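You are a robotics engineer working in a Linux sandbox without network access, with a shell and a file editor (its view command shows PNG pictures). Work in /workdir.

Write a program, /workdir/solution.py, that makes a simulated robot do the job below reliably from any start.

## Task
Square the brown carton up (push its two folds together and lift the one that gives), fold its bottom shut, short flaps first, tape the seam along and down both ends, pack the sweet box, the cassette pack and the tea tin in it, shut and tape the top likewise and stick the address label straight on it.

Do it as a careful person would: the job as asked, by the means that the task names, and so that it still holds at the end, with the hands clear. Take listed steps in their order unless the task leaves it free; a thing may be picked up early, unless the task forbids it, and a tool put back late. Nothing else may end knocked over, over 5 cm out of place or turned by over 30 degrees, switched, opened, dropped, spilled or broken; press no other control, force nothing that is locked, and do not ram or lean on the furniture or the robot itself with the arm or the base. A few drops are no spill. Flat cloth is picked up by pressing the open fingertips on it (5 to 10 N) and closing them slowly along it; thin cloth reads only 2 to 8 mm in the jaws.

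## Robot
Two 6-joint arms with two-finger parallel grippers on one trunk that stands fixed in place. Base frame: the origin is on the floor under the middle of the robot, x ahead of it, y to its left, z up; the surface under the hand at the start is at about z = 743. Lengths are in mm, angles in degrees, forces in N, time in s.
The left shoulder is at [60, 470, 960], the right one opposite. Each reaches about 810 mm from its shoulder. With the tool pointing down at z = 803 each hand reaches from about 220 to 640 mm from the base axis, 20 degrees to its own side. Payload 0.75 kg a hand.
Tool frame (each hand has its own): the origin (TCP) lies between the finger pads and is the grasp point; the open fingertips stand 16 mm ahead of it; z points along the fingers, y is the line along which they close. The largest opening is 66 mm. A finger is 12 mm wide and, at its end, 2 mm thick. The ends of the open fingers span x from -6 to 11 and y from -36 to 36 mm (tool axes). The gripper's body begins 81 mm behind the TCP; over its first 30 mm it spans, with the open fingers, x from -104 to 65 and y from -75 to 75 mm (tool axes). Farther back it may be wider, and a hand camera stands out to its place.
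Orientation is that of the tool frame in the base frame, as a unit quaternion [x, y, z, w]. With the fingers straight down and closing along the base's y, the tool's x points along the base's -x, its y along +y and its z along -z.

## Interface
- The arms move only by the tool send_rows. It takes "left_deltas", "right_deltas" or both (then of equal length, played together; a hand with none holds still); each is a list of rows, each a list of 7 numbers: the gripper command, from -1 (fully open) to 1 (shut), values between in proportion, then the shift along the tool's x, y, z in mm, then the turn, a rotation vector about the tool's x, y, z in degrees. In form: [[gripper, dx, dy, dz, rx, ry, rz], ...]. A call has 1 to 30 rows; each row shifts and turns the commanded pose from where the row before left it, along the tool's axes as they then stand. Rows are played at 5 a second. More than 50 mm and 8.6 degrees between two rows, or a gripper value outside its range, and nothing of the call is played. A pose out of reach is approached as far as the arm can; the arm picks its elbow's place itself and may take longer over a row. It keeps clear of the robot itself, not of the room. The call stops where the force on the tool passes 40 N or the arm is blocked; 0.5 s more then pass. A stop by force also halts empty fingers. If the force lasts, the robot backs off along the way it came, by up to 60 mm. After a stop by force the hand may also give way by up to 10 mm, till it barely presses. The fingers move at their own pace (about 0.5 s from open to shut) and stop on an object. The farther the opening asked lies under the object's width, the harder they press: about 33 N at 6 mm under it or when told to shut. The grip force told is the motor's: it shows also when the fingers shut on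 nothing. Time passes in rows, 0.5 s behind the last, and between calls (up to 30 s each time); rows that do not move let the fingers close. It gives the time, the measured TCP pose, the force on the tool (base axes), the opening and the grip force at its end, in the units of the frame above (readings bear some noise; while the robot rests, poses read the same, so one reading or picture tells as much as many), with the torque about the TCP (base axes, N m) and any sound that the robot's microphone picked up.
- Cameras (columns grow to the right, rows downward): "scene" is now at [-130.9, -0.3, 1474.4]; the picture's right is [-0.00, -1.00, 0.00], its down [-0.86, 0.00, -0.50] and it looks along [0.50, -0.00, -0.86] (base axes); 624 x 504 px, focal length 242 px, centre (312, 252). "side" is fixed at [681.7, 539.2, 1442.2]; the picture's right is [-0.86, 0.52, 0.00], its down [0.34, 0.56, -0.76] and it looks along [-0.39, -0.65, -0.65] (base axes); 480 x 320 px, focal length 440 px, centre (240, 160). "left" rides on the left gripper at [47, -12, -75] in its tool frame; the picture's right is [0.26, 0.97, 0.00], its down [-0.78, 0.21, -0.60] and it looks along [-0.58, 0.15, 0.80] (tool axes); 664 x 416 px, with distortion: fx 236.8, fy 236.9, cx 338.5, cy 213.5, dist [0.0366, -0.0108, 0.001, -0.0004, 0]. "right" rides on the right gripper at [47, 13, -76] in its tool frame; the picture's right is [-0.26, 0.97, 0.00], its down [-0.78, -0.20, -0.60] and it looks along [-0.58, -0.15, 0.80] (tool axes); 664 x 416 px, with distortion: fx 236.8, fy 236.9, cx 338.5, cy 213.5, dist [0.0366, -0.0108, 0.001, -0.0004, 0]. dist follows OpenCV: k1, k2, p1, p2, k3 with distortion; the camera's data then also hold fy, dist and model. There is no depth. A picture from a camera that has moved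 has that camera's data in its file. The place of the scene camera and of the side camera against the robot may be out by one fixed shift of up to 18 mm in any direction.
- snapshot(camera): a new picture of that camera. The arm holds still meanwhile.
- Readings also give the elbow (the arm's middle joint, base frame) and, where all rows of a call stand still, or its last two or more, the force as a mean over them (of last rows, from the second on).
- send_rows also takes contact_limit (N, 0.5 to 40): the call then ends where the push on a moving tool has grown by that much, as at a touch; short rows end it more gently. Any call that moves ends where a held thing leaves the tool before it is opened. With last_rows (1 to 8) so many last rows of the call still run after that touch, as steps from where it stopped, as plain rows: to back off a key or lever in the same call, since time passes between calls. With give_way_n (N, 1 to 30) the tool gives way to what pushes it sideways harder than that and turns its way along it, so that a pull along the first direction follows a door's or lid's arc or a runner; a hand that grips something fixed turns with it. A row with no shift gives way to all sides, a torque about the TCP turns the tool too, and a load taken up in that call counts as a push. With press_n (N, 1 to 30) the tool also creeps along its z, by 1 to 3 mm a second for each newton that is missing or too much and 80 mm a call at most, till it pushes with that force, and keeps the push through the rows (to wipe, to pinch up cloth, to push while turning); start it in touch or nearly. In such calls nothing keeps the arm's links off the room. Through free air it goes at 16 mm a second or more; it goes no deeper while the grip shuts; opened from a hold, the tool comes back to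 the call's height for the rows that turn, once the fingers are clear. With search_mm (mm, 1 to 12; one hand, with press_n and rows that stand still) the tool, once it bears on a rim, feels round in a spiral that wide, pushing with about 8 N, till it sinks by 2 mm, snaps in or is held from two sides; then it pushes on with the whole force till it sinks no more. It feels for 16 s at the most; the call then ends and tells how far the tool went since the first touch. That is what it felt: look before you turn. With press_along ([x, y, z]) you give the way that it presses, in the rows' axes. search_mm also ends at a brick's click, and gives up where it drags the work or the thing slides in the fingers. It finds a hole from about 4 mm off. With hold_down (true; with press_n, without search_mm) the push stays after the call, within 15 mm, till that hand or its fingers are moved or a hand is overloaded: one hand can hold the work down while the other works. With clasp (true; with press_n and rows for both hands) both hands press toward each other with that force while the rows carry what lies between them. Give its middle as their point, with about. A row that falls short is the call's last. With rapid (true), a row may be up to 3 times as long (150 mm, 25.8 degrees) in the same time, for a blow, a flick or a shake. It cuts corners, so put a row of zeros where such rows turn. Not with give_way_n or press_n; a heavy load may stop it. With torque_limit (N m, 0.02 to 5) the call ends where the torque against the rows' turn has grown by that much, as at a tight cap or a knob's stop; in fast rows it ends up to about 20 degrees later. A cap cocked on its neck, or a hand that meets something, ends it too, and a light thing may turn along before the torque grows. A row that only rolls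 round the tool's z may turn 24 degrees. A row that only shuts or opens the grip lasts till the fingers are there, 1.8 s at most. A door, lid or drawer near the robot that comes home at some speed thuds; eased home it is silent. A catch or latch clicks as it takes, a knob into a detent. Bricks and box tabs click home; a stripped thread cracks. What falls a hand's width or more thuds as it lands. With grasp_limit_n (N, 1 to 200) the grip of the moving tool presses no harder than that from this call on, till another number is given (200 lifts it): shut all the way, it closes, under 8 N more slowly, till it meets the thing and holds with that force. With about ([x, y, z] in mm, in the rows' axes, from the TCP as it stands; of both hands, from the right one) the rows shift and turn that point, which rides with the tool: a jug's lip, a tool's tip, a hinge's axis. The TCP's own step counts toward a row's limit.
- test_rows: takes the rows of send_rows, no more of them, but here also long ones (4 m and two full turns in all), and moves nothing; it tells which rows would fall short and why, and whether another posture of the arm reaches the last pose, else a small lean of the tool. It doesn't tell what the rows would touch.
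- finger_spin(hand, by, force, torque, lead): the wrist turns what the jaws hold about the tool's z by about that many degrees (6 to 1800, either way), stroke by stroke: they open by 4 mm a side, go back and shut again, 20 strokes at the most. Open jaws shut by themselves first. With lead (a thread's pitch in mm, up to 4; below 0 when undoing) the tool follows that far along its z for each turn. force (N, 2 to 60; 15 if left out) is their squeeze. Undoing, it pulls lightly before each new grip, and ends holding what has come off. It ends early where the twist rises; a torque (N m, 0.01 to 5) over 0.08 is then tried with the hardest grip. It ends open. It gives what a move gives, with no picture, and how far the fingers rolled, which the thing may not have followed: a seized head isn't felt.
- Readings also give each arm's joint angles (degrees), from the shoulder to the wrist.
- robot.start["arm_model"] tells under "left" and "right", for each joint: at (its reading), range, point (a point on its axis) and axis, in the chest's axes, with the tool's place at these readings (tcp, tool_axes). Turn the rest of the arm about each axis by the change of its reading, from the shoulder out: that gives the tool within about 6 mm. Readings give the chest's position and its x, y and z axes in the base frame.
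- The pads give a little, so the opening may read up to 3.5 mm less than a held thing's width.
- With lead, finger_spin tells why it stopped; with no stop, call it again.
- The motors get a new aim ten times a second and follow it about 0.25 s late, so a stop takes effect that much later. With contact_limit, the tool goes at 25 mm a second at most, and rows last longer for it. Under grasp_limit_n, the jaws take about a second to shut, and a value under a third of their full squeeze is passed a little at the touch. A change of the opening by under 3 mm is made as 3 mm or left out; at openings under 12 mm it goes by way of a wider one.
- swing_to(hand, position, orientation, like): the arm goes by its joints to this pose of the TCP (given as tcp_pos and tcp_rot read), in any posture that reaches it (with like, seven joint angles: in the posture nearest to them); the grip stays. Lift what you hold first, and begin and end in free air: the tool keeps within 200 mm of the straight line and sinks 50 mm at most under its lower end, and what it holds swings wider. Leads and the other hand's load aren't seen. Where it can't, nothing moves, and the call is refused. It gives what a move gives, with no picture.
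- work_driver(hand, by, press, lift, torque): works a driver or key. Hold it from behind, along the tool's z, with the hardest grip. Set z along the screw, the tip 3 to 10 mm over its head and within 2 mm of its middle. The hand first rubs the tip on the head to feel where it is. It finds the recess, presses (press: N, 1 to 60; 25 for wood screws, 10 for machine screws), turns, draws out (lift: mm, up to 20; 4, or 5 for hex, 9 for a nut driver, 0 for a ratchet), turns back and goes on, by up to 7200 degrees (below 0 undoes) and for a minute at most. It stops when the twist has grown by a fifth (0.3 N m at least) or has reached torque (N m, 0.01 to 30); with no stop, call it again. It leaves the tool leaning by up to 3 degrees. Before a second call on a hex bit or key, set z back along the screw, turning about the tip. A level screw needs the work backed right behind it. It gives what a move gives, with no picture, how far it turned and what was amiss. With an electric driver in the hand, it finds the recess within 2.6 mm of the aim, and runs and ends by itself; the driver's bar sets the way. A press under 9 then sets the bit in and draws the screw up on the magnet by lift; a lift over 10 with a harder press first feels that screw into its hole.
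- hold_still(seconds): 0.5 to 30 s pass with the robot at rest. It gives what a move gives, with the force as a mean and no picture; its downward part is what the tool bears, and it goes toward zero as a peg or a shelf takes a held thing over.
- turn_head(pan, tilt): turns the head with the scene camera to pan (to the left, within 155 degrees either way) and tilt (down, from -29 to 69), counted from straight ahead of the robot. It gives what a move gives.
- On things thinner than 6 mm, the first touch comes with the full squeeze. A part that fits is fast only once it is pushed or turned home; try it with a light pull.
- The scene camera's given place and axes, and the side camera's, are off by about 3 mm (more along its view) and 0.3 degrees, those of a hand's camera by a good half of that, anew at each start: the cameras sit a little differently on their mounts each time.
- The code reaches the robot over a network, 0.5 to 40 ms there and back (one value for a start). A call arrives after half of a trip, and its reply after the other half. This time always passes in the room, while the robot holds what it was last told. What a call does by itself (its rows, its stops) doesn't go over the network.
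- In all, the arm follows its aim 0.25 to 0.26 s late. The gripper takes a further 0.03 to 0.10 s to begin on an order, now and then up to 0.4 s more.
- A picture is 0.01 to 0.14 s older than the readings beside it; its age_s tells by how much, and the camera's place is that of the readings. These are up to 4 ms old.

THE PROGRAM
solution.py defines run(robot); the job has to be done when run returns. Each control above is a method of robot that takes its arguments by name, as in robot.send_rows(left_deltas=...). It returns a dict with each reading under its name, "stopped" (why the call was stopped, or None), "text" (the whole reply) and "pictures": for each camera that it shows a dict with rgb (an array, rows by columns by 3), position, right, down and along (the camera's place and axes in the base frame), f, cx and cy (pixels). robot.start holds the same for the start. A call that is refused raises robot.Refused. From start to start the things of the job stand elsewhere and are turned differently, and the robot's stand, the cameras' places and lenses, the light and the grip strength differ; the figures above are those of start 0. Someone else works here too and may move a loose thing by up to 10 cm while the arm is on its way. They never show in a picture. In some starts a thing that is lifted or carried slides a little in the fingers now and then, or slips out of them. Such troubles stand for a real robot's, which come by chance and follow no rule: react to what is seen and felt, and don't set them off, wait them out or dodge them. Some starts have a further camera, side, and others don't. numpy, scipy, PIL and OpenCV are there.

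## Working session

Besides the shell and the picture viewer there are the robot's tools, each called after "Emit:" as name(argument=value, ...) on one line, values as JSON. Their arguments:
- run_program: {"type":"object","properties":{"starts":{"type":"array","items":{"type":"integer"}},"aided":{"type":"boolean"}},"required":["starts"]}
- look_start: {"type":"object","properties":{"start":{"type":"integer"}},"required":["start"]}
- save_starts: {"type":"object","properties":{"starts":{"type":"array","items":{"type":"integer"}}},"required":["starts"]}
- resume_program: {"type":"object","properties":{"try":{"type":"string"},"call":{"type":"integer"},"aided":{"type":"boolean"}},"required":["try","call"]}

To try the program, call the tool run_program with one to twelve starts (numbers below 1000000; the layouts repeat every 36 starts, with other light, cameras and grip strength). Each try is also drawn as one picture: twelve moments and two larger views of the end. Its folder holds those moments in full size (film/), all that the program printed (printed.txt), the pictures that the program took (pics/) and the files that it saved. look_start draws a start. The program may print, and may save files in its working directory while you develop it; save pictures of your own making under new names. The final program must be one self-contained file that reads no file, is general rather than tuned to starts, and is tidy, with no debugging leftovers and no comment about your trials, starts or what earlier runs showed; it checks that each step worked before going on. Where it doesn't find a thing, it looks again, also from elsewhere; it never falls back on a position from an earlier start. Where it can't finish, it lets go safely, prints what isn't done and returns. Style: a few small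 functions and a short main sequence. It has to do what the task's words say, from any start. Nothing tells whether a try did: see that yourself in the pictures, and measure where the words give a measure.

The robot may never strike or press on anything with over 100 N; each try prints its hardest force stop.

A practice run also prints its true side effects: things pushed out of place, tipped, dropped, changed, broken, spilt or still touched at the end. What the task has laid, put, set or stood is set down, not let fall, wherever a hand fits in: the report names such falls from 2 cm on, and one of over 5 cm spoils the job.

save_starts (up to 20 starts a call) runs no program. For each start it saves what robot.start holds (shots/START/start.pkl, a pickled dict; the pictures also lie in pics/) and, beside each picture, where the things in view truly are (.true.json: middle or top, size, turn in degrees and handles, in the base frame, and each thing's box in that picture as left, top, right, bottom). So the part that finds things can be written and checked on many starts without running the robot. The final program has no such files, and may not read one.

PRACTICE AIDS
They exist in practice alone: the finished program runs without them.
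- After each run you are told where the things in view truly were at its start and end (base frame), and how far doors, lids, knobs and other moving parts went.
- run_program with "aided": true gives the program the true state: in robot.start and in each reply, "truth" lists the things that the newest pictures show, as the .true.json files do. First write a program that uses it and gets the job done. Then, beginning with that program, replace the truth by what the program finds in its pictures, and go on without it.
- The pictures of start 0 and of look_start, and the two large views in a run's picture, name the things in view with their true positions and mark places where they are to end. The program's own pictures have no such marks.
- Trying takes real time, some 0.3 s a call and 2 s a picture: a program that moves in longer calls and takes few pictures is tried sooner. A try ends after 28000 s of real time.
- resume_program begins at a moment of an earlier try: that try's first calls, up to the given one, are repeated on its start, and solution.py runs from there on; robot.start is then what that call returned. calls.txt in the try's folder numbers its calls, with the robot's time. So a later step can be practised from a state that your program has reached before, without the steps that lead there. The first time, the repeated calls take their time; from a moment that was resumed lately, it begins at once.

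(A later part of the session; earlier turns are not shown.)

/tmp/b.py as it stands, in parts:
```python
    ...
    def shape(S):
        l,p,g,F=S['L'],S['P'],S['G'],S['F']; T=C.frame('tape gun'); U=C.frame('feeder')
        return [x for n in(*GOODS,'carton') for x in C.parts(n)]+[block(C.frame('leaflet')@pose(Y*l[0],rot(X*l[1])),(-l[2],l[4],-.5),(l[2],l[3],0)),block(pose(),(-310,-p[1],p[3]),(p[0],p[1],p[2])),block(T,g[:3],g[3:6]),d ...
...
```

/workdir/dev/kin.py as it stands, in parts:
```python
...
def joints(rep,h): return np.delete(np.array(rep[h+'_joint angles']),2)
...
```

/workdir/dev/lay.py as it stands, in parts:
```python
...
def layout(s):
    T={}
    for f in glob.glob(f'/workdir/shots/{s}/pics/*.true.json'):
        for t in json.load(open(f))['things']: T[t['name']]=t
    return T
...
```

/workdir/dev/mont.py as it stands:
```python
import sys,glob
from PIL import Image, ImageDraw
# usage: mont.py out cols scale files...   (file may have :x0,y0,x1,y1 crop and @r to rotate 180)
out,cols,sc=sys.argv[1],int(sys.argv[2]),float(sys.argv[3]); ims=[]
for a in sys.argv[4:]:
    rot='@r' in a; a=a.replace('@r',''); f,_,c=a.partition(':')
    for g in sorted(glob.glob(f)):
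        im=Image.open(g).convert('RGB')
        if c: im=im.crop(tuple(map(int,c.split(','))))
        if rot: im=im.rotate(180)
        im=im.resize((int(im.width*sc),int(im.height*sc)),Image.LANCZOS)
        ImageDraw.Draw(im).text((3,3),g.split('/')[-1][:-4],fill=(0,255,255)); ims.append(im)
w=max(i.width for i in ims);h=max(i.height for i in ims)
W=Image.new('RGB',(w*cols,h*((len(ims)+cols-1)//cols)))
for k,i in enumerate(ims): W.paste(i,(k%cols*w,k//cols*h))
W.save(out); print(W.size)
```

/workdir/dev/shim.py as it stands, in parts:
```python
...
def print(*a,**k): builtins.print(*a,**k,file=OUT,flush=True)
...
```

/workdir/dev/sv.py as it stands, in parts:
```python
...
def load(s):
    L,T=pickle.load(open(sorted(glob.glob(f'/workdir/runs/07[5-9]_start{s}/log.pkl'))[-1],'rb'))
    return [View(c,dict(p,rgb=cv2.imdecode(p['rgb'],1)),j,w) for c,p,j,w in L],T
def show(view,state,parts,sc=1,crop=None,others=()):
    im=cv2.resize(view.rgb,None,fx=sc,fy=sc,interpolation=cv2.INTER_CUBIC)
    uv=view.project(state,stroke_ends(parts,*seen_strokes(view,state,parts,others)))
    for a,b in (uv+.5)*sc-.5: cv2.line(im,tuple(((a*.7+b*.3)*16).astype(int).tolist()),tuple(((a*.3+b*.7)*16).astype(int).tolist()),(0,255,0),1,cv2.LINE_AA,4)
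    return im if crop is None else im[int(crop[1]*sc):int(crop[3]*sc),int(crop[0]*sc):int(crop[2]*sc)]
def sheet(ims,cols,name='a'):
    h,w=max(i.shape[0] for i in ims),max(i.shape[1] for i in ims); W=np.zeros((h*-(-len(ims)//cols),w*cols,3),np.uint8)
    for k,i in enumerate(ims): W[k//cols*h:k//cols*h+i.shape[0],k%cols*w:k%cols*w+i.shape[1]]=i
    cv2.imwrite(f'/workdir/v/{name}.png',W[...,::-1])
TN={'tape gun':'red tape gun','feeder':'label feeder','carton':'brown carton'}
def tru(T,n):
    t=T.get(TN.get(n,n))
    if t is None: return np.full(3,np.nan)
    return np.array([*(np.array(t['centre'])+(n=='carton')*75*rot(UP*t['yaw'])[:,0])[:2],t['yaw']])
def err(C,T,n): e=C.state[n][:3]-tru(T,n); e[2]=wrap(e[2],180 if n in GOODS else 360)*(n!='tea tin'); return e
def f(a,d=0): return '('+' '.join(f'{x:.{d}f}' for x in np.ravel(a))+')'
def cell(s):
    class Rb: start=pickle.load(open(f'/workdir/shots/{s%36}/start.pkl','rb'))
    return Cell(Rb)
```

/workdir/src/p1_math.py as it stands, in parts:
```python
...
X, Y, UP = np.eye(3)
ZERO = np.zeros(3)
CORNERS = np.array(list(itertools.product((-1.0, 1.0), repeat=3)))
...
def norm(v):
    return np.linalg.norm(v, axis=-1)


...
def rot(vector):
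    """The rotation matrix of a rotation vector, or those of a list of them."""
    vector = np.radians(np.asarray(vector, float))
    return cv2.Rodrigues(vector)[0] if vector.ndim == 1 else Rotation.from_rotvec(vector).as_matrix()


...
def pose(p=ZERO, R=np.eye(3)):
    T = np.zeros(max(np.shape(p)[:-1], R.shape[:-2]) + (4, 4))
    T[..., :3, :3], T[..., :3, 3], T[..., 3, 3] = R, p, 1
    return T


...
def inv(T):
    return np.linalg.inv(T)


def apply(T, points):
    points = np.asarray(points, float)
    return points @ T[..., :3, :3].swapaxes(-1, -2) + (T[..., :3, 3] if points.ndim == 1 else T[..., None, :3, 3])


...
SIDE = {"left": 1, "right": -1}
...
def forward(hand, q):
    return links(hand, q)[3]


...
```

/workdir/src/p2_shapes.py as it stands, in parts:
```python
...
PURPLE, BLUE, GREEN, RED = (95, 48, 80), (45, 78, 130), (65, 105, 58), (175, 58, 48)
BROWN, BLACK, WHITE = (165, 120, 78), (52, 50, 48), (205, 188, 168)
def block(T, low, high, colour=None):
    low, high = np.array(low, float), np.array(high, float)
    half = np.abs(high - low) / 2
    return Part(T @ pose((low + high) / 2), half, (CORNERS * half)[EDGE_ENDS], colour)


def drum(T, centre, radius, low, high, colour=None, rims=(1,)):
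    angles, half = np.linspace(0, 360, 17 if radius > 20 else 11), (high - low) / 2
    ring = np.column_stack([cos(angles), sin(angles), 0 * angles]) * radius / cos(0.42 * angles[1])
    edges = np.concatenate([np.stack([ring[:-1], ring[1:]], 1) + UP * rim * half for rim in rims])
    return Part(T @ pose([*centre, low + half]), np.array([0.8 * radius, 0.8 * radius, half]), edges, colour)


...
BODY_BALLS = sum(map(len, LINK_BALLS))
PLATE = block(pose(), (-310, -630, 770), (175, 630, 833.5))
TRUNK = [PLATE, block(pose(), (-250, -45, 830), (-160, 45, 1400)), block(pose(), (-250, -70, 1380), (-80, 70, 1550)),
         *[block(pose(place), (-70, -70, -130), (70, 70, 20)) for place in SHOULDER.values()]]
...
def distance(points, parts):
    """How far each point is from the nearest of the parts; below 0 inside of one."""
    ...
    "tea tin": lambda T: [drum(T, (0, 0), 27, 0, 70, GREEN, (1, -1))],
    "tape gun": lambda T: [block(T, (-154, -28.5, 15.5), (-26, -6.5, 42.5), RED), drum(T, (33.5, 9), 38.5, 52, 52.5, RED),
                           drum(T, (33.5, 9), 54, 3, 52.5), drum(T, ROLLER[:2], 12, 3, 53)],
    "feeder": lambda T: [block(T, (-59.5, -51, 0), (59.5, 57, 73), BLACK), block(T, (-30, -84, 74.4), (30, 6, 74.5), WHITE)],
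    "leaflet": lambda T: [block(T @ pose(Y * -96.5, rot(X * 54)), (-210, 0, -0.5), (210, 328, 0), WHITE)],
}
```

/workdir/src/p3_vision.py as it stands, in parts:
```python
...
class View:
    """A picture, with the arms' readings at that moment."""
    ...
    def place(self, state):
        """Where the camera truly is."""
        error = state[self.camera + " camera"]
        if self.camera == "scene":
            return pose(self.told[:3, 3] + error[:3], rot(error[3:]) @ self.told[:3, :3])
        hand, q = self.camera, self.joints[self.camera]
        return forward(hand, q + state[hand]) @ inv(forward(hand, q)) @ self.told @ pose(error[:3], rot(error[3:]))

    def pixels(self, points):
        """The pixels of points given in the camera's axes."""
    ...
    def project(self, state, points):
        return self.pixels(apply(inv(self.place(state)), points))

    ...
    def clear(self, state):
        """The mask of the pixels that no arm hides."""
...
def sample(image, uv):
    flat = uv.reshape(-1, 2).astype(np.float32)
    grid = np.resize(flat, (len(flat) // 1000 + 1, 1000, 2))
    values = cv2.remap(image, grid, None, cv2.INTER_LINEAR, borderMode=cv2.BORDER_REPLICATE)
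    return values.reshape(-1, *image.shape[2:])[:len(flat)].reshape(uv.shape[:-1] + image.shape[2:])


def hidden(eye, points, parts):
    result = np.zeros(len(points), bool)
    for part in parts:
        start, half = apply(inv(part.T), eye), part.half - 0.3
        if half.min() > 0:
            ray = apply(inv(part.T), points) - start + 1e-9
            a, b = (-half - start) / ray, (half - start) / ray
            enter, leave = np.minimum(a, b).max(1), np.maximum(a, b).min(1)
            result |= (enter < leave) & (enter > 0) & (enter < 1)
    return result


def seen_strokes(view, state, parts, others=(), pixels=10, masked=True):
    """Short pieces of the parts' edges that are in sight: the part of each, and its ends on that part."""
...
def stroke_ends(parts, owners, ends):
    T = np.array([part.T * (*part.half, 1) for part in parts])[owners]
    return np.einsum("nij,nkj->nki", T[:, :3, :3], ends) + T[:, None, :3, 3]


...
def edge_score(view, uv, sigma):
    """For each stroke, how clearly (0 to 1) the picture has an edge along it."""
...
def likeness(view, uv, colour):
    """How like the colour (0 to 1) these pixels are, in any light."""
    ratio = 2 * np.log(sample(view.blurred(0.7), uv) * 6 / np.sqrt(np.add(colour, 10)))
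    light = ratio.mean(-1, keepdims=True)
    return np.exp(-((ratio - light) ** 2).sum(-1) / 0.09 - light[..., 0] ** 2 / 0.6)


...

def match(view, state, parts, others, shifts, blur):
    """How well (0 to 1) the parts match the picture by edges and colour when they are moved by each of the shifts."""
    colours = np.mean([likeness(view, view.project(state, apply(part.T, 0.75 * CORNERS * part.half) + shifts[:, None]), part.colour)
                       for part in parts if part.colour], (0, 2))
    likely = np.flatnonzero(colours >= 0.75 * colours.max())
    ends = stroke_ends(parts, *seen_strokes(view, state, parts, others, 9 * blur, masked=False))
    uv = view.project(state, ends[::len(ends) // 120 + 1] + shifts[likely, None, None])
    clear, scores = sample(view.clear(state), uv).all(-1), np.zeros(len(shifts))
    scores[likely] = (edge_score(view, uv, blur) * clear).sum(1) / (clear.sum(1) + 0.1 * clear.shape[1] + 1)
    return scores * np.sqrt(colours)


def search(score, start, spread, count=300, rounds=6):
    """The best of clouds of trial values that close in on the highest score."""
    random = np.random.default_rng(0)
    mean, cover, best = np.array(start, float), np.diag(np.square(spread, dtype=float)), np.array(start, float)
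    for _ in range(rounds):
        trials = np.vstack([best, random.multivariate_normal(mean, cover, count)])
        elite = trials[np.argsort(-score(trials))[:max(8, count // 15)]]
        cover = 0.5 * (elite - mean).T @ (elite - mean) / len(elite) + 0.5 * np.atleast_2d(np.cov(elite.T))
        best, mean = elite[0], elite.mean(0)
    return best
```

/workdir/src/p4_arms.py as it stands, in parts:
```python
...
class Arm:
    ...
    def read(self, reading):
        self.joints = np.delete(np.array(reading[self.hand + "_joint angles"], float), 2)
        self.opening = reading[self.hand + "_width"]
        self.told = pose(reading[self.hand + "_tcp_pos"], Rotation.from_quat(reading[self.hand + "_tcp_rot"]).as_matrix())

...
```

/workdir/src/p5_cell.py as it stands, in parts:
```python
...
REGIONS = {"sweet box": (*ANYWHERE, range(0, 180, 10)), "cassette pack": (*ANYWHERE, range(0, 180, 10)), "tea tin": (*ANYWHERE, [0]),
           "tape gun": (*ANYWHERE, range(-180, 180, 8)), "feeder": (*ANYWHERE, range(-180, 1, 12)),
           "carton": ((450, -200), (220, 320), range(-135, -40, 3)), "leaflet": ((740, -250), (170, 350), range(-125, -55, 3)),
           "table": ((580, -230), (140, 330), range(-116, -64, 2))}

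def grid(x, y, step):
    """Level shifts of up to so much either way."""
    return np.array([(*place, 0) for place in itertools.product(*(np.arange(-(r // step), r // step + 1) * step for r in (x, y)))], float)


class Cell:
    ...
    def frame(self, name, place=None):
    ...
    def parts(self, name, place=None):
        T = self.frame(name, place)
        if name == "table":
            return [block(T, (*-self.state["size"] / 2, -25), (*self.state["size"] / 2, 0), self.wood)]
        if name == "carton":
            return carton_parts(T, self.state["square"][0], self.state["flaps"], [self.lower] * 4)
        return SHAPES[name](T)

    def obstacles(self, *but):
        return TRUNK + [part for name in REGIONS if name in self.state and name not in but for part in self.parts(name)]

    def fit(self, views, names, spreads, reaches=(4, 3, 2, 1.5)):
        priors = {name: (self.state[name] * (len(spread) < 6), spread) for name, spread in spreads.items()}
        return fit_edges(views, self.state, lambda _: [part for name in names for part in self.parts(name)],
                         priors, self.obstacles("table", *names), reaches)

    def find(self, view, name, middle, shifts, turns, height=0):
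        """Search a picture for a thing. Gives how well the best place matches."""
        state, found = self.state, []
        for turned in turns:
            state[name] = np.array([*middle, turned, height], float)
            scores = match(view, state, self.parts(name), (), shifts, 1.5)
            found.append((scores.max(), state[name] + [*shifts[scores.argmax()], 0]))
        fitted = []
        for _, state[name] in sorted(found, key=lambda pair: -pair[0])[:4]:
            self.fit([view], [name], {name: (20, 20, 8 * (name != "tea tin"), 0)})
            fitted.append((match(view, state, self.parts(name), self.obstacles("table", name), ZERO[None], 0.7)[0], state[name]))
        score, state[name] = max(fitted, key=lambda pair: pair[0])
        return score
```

```bash
cd /workdir && python3 - <<'EOF'
p=open('src/p2_shapes.py').read()
p=p.replace("pose(Y * -96.5, rot(X * 54)), (-210, 0, -0.5), (210, 328, 0)","pose(Y * -92, rot(X * 61.3)), (-211, 0, -0.5), (211, 302, 0)")
p=p.replace("(-310, -630, 770), (175, 630, 833.5)","(-310, -605, 770), (176, 605, 834)")
p=p.replace("(-59.5, -51, 0), (59.5, 57, 73), BLACK), block(T, (-30, -84, 74.4), (30, 6, 74.5), WHITE)","(-59.3, -49.5, 0), (59.3, 58, 73.3), BLACK), block(T, (-30, -83.3, 75.2), (30, 6.7, 75.3), WHITE)")
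p=p.replace("(-154, -28.5, 15.5), (-26, -6.5, 42.5), RED), drum(T, (33.5, 9), 38.5, 52, 52.5, RED)","(-153, -28, 14), (-24, -7.5, 43), RED), drum(T, (35, 8.5), 38.5, 52, 52.5, RED)").replace("drum(T, (33.5, 9), 54, 3, 52.5)","drum(T, (35, 8.5), 54, 3, 52.5)")
open('src/p2_shapes.py','w').write(p)
p=open('src/p5_cell.py').read()
p+='''
    def find_all(self, view):
        """Find each thing in the scene camera's picture. Gives the names of those that do not match well."""
        self.wood = tuple(np.median(sample(view.rgb, view.project(self.state, (520, -200, 740) + grid(150, 400, 20))), 0))
        self.scores = {name: self.find(view, name, middle, grid(*size, 12), turns, 741 * (name == "table"))
                       for name, (middle, size, turns) in REGIONS.items()}

    def align(self, hand, views):
        """Find roughly by how much an arm's joints are misread."""
        parts = [part for name in THINGS for part in self.parts(name)]
        for blur, spread in ((5, 2.5), (2.5, 1)):
            strokes = [stroke_ends(parts, *seen_strokes(view, self.state, parts, TRUNK, 6 * blur)) for view in views]

            def score(errors):
                total = np.zeros(len(errors))
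                for view, ends in zip(views, strokes):
                    places = forward(hand, view.joints[hand] + errors) @ inv(forward(hand, view.joints[hand])) @ view.told
                    uv = view.pixels(apply(inv(places), ends[::len(ends) // 100 + 1].reshape(-1, 3)))
                    total += edge_score(view, uv.reshape(len(errors), -1, 2, 2), blur).sum(1)
                return total

            self.state[hand] = search(score, self.state[hand], spread * np.array([0.6, 0.5, 0.5, 1, 1, 1]))

    def calibrate(self, views):
        """Fit the things, the table's height and the errors of the arms and cameras to all pictures at once."""
        places = {name: (20, 20, 5 * (name != "tea tin"), 0) for name in THINGS}
        places.update({"table": (0, 0, 0, 10), "scene camera": [9] * 3 + [0.3] * 3})
        self.fit(views[:1], [*THINGS, "plate"], places, (6, 4, 3, 2))
        for hand in SIDE:
            self.align(hand, [view for view in views if view.camera == hand])
            places.update({hand: (1.5, 0.7, 0.7, 3, 3, 3), hand + " camera": [2] * 3 + [0.2] * 3})
        return self.fit(views, [*THINGS, "plate"], places, (12, 10, 8, 5, 4, 3, 2))
'''
p=p.replace('''        T = self.frame(name, place)
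        if name == "table":''','''        if name == "plate":
            return [PLATE]
        T = self.frame(name, place)
        if name == "table":''').replace("\n\n\ndef grid",'\nTHINGS = [name for name in REGIONS if name != "table"]\n\n\ndef grid')
open('src/p5_cell.py','w').write(p)
EOF
cat > dev/survey_test.py <<'EOF'
exec(open('/workdir/dev/sv.py').read())
for s in map(int,sys.argv[1:]):
    V,T=load(s); C=cell(s); S=C.state; t0=time.time()
    if len(V)==20: del V[17],V[8]
    C.find_all(V[0]); t1=time.time(); m=C.calibrate(V[:-1]); C.fit(V[:-1],['table'],{'table':(20,20,3,0),'size':(20,20)},(8,6,4,3))
    print(s,f(list(C.scores.values()),2),f'met {m.mean():.2f} dz {S["table"][3]-T["sweet box"]["foot_top_z"][0]:.1f}',*[f(err(C,T,n)) for n in THINGS],f(S['table']),f(S['size']),round(t1-t0),round(time.time()-t1))
    pickle.dump(S,open(f'/workdir/dev/st/{s}.pkl','wb')); cv2.imwrite(f'/tmp/s{s:02d}.png',show(V[0],S,C.obstacles()[5:],1,(60,70,590,330))[...,::-1])
EOF
mkdir -p dev/st; export OMP_NUM_THREADS=1; (timeout 550 python3 dev/survey_test.py 0 1 2 3 4 5 > /tmp/o1 2>&1 &  timeout 550 python3 dev/survey_test.py 6 7 8 9 11 > /tmp/o2 2>&1; wait); cat /tmp/o1 /tmp/o2
```

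```text
0 (0.61 0.42 0.57 0.54 0.68 0.32 0.53 0.42) met 0.67 dz -2.3 (-2 1 1) (-2 2 0) (-2 2 0) (-0 0 0) (-2 2 0) (75 -9 -1) (-2 2 0) (562 -290 -90 741) (1154 691) 5 7
1 (0.66 0.54 0.56 0.62 0.65 0.51 0.73 0.43) met 0.67 dz 1.6 (1 2 0) (1 1 -0) (1 2 -0) (3 2 0) (1 2 0) (2 2 -0) (-0 1 0) (591 -135 -83 743) (1183 672) 5 7
2 (0.54 0.52 0.58 0.57 0.71 0.49 0.66 0.54) met 0.69 dz 0.0 (-1 -1 -0) (-0 -2 -0) (-2 -1 0) (-5 -3 0) (-0 -1 0) (-0 -1 -0) (-2 -3 -0) (596 -161 -100 748) (1188 691) 4 7
3 (0.64 0.44 0.49 0.65 0.63 0.53 0.68 0.58) met 0.71 dz 0.6 (0 -0 0) (1 -0 0) (-0 -1 0) (1 3 0) (-0 -0 0) (0 0 -0) (-0 -2 -0) (579 -330 -89 741) (1163 695) 4 6
4 (0.51 0.52 0.55 0.53 0.71 0.49 0.50 0.56) met 0.66 dz 1.2 (2 -1 -0) (1 -1 -0) (1 -1 0) (2 1 1) (1 -2 0) (2 -2 0) (1 -2 -0) (575 -334 -89 747) (1167 688) 4 7
5 (0.56 0.56 0.60 0.46 0.68 0.38 0.70 0.51) met 0.70 dz -0.4 (0 1 0) (1 1 -0) (1 2 -0) (1 2 -1) (0 0 -1) (-1 -1 0) (1 1 0) (600 -98 -83 733) (1177 698) 4 8
6 (0.63 0.51 0.53 0.50 0.67 0.50 0.53 0.66) met 0.63 dz 0.4 (-0 -0 0) (-1 -1 -1) (-2 0 -0) (-5 -1 -1) (-2 -0 0) (-3 -1 -0) (-2 -4 -0) (600 -202 -93 733) (1166 699) 5 7
7 (0.49 0.51 0.53 0.52 0.68 0.41 0.66 0.60) met 0.62 dz -0.0 (-1 2 -0) (1 0 -0) (-1 0 0) (0 3 -0) (-2 1 0) (-1 1 -0) (-2 2 -0) (626 -119 -91 739) (1164 696) 5 7
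8 (0.61 0.50 0.51 0.60 0.68 0.32 0.73 0.58) met 0.53 dz -0.1 (1 0 0) (1 1 -0) (1 2 -0) (4 1 -0) (2 1 -0) (142 186 8) (2 1 0) (570 -299 -95 731) (1168 696) 4 7
9 (0.54 0.42 0.46 0.61 0.71 0.36 0.43 0.37) met 0.48 dz 0.6 (0 0 0) (1 0 -0) (1 1 0) (1 -0 -1) (1 0 0) (32 327 -16) (-1 1 0) (566 -439 -90 748) (1153 679) 4 7
11 (0.61 0.54 0.51 0.43 0.66 0.55 0.65 0.57) met 0.61 dz 2.1 (-2 2 0) (-3 -0 -0) (-3 2 -0) (1 3 0) (-3 1 0) (1 1 0) (1 2 1) (610 -10 -87 745) (1169 704) 4 7
```

```bash
cd /workdir && python3 - <<'EOF'
p=open('src/p3_vision.py').read()
a=p.index("def match("); b=p.index("def search(")
p=p[:a]+'''def match(view, state, parts, others, shifts, blur):
    """How well (0 to 1) the parts match the picture by edges and colour when they are moved by each of the shifts."""
    def mean_in_sight(values, points):
        seen = ~hidden(view.place(state)[:3, 3], points, others) * sample(view.clear(state), view.project(state, points))
        return (values * seen).sum(1) / (seen.sum(1) + 0.1 * seen.shape[1] + 0.1)

    spots = [(apply(part.T, 0.75 * CORNERS * part.half) + shifts[:, None], part.colour) for part in parts if part.colour]
    colours = mean_in_sight(np.hstack([likeness(view, view.project(state, points), colour) for points, colour in spots]),
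                            np.hstack([points for points, _ in spots]))
    likely, edges = colours >= 0.75 * colours.max(), np.zeros(len(shifts))
    ends = stroke_ends(parts, *seen_strokes(view, state, parts, (), 9 * blur, masked=False))
    if len(ends):
        ends = ends[::len(ends) // 120 + 1] + shifts[likely, None, None]
        edges[likely] = mean_in_sight(edge_score(view, view.project(state, ends), blur), ends.mean(2))
    return edges * np.sqrt(colours)


'''+p[b:]
p=p.replace("result = np.zeros(len(points), bool)","result = np.zeros(points.shape[:-1], bool)").replace("np.minimum(a, b).max(1), np.maximum(a, b).min(1)","np.minimum(a, b).max(-1), np.maximum(a, b).min(-1)")
open('src/p3_vision.py','w').write(p)
p=open('src/p5_cell.py').read()
p=p.replace("self.parts(name), (), shifts, 1.5)","self.parts(name), [PLATE], shifts, 1.5)")
open('src/p5_cell.py','w').write(p)
EOF
cat > /tmp/a.py <<'EOF'
exec(open('/workdir/dev/sv.py').read())
ims=[]
for s in map(int,sys.argv[1:]):
    V,T=load(s); v=V[0]; C=cell(s); S=C.state; S.update(pickle.load(open(f'/workdir/dev/st/{s}.pkl','rb'))); n='carton'; t0=time.time()
    mid,size,turns=REGIONS[n]; sh=grid(*size,12); L=[]
    for a in turns:
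        S[n]=np.array([*mid,a,0.]); sc=match(v,S,C.parts(n),[PLATE],sh,1.5); L+=[(sc[i],S[n]+[*sh[i],0]) for i in np.argsort(-sc)[:1]]
    L.sort(key=lambda p:-p[0]); o=[]
    for sc,S[n] in L[:4]+[(0,np.r_[tru(T,n),0])]:
        e=err(C,T,n); sc=match(v,S,C.parts(n),[PLATE],ZERO[None],1.5)[0]; C.fit([v],[n],{n:(20,20,8,0)}); m=[match(w,S,C.parts(n),C.obstacles('table',n),ZERO[None],.7)[0] for w in V]; o.append(f'{f(e)} {sc:.2f} {m[0]:.2f} {np.mean(m):.2f}')
    print(s,*o,round(time.time()-t0),sep=' | ')
    ims.append(show(v,S,C.parts(n),3,(230,200,480,330),[PLATE]))
sheet(ims,2)
EOF
OMP_NUM_THREADS=1 timeout 500 python3 /tmp/a.py 0 5 7 8 9 11
```

```text
0 | (-4 -0 10) 0.38 0.48 0.27 | (-4 -0 -2) 0.44 0.46 0.30 | (-4 -0 7) 0.39 0.48 0.27 | (-4 -0 -5) 0.41 0.46 0.30 | (0 0 0) 0.42 0.46 0.30 | 5
5 | (-18 6 0) 0.35 0.36 0.31 | (-18 6 -3) 0.33 0.36 0.31 | (-18 6 3) 0.32 0.36 0.31 | (-18 -6 -6) 0.30 0.36 0.32 | (0 0 0) 0.27 0.37 0.32 | 4
7 | (-13 0 0) 0.37 0.39 0.28 | (-85 180 -3) 0.37 0.31 0.15 | (-13 192 -6) 0.34 0.28 0.15 | (-13 0 3) 0.34 0.39 0.28 | (0 0 0) 0.33 0.42 0.28 | 6
8 | (131 191 6) 0.37 0.31 0.16 | (11 -1 0) 0.36 0.47 0.30 | (131 191 9) 0.36 0.33 0.16 | (155 287 27) 0.32 0.25 0.12 | (0 0 0) 0.30 0.48 0.30 | 6
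9 | (6 -2 -2) 0.42 0.48 0.23 | (18 310 -17) 0.34 0.24 0.11 | (6 -2 1) 0.39 0.48 0.23 | (18 310 -20) 0.34 0.27 0.12 | (0 0 0) 0.37 0.48 0.23 | 5
11 | (-1 10 -2) 0.44 0.47 0.34 | (-1 10 1) 0.42 0.47 0.35 | (-1 10 4) 0.41 0.53 0.35 | (-1 -2 -5) 0.38 0.51 0.35 | (0 0 0) 0.42 0.54 0.37 | 6
```

View /workdir/v/a.png

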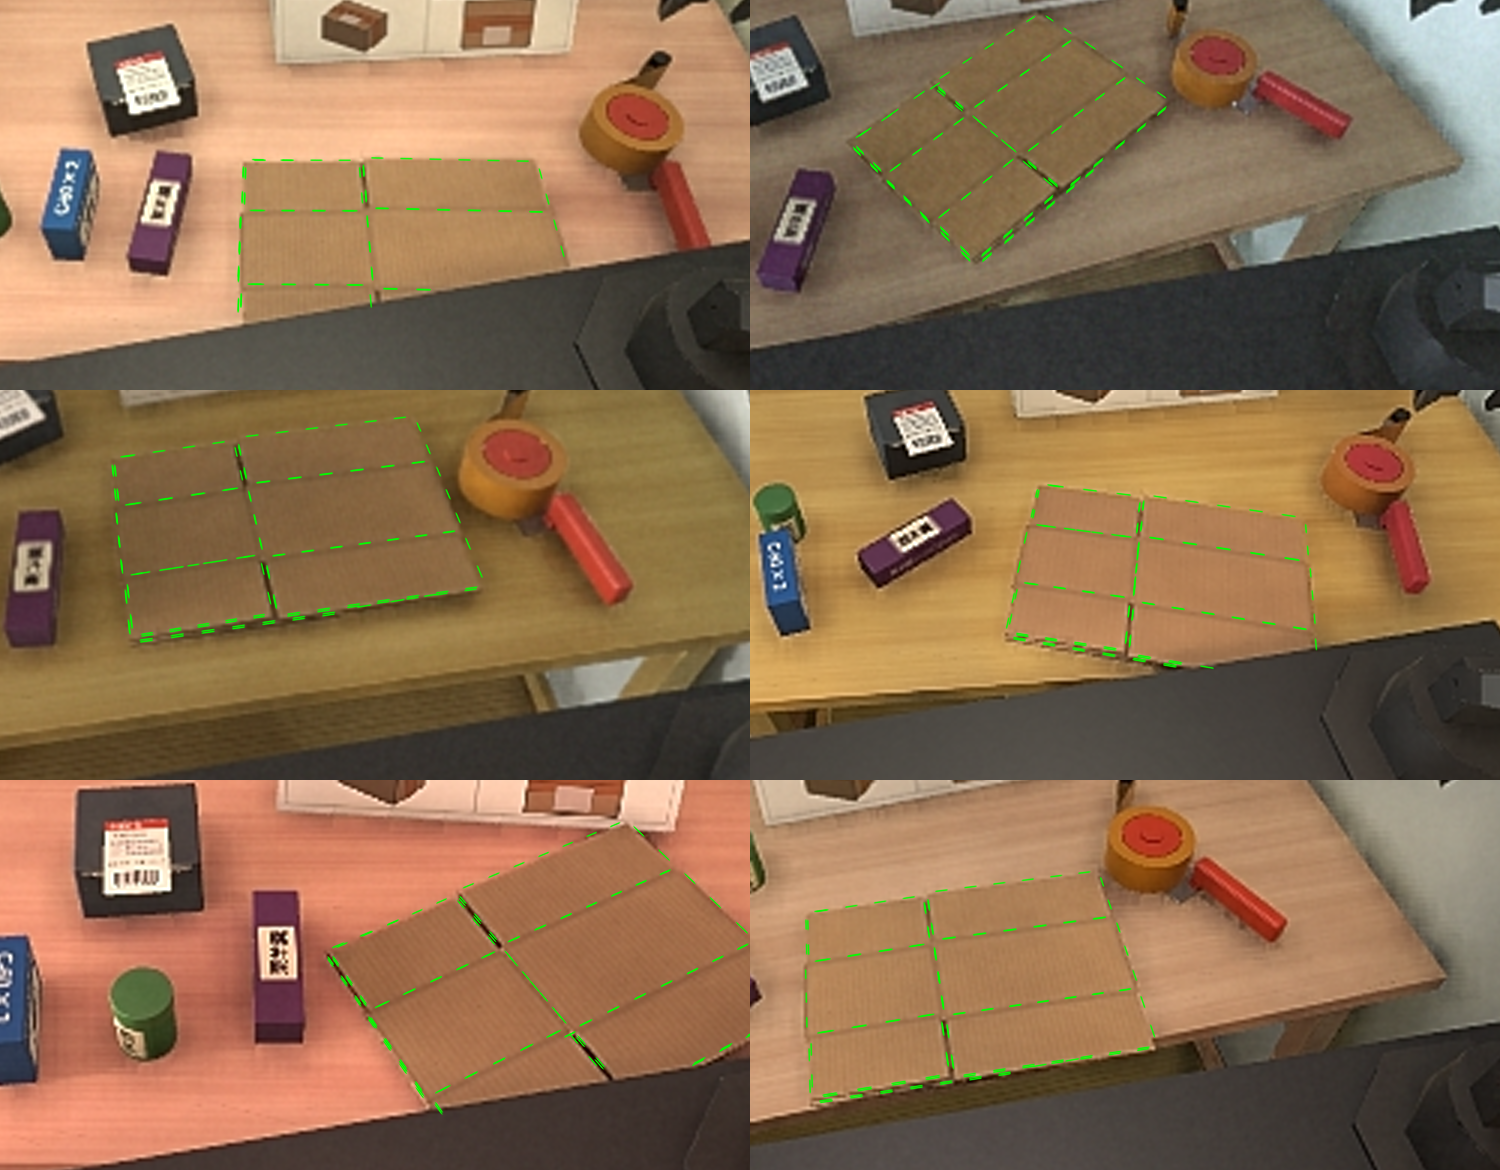

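```bash
cd /workdir && python3 - <<'EOF'
p=open('src/p5_cell.py').read()
p=p.replace('''        state, found = self.state, []
''','''        state, found = self.state, []
        taken = np.array([ZERO, *[apply(self.frame(other), UP * 5) for other in THINGS if other in state and other != name]])
''').replace('''[PLATE], shifts, 1.5)
''','''[PLATE], shifts, 1.5)
            scores *= distance(taken - shifts[:, None], self.parts(name)).min(1) > 4
''')
open('src/p5_cell.py','w').write(p)
EOF
cat > /tmp/a.py <<'EOF'
exec(open('/workdir/dev/sv.py').read())
sys.path.insert(0,'/workdir/dev'); from lay import layout
for s in map(int,sys.argv[1:]):
    C=cell(s); S=C.state; A=C.arms; T={k.replace('brown carton ',''):v for k,v in layout(s).items()}
    v=View('scene',C.robot.start['pictures']['scene'],{h:A[h].joints for h in SIDE},{h:A[h].opening for h in SIDE})
    if s<12: V,T=load(s); v=V[0]
    C.find_all(v); K=[n for n in THINGS if not np.isnan(tru(T,n)[0])]; bad=[n+f(err(C,T,n)) for n in K if norm(err(C,T,n))>40]
    S['table'][3]=T['sweet box']['foot_top_z'][0]
    for n in K: S[n][:3]=tru(T,n)
    C.fit([v],K,{'scene camera':[12]*3+[.3]*3},(9,7,5,3,2)); U=[n for n in REGIONS if n not in K]; C.fit([v],U,{n:(20,20,3,0) for n in U},(8,6,4,3,2))
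    print(s,bad,*[n[:4]+f(S[n][:3])+f'{C.scores[n]:.2f}' for n in U]); pickle.dump(S,open(f'/workdir/dev/st/L{s}.pkl','wb'))
    cv2.imwrite(f'/tmp/s{s:02d}.png',show(v,S,C.obstacles()[5:],.8,(60,20,590,370))[...,::-1])
EOF
export OMP_NUM_THREADS=1; (timeout 550 python3 /tmp/a.py $(seq 0 9) $(seq 11 18) > /tmp/o1 2>&1 &  timeout 550 python3 /tmp/a.py $(seq 19 35) > /tmp/o2 2>&1; wait); cat /tmp/o1 /tmp/o2; python3 dev/mont.py v/a.png 5 0.9 /tmp/s1[2-9].png /tmp/s[23]?.png
```

```text
0 [] tabl(495 -263 -101)0.48
1 [] tabl(580 -134 -81)0.45
2 [] tabl(588 -167 -99)0.51
3 [] tabl(569 -331 -89)0.55
4 [] tabl(568 -332 -89)0.50
5 [] tabl(590 -92 -83)0.48
6 [] tabl(605 -199 -92)0.62
7 [] tabl(617 -117 -91)0.56
8 [] tabl(574 -300 -95)0.53
9 [] tabl(514 -393 -98)0.43
11 [] tabl(609 -10 -87)0.54
12 [] tape(370 -583 -7)0.65 tabl(555 -275 -92)0.46
13 [] leaf(722 -353 -107)0.67 tabl(509 -279 -103)0.51
14 ['feeder(29 -96 87)', 'carton(170 212 2)'] tape(439 -608 1)0.49 tabl(562 -245 -90)0.46
15 ['tape gun(27 -19 46)'] feed(572 -109 -101)0.59 tabl(498 -396 -101)0.46
16 ['cassette pack(43 3 0)'] tape(380 -507 5)0.49 leaf(711 -359 -94)0.46 tabl(563 -219 -97)0.41
17 [] tape(618 -560 38)0.63 leaf(864 -247 -84)0.59 tabl(669 -191 -81)0.59
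18 [] leaf(706 -182 -84)0.56 tabl(589 -379 -85)0.31
19 [] tape(476 -442 31)0.59 tabl(557 -89 -90)0.42
20 ['tea tin(51 22 0)'] tape(414 -531 9)0.52 leaf(761 -270 -95)0.47 tabl(570 -210 -95)0.54
21 [] tape(590 -603 27)0.52 leaf(832 -141 -75)0.59 tabl(630 -79 -78)0.43
22 [] tape(406 -591 2)0.56 cart(436 -277 -98)0.48 leaf(766 -344 -98)0.53 tabl(575 -275 -98)0.61
23 [] tape(511 -508 17)0.57 leaf(787 -176 -83)0.63 tabl(602 -160 -82)0.52
24 ['carton(-67 68 1)'] tape(420 -513 7)0.53 leaf(748 -237 -93)0.56 tabl(565 -189 -93)0.53
25 ['carton(-119 -1 -2)'] leaf(730 -171 -84)0.46 tabl(557 -60 -90)0.50
26 [] tape(344 -666 28)0.31 feed(643 -61 -93)0.66 cart(325 -348 -101)0.46 leaf(707 -457 -108)0.63 tabl(530 -348 -105)0.60
27 ['feeder(146 -175 -106)'] tape(601 -633 44)0.56 leaf(859 -266 -79)0.52 tabl(633 -258 -76)0.51
28 ['tea tin(50 15 -0)'] tape(375 -537 5)0.56 feed(597 70 -96)0.55 leaf(727 -288 -96)0.54 tabl(562 -215 -94)0.44
29 [] tape(406 -622 5)0.38 tabl(562 -127 -90)0.35
30 [] tape(492 -462 17)0.53 leaf(813 -183 -76)0.52 tabl(605 -148 -82)0.56
31 [] cart(433 -378 -113)0.42 tabl(543 -357 -97)0.42
32 [] tape(423 -568 11)0.55 tabl(551 -180 -95)0.51
33 [] tape(575 -446 31)0.43 leaf(885 -198 -94)0.59 tabl(662 -110 -90)0.62
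34 [] tape(478 -585 14)0.56 leaf(776 -339 -85)0.67 tabl(572 -277 -86)0.52
35 ['feeder(53 -160 9)'] tape(361 -620 11)0.44 tabl(546 -251 -93)0.47
(1905, 1260)
```

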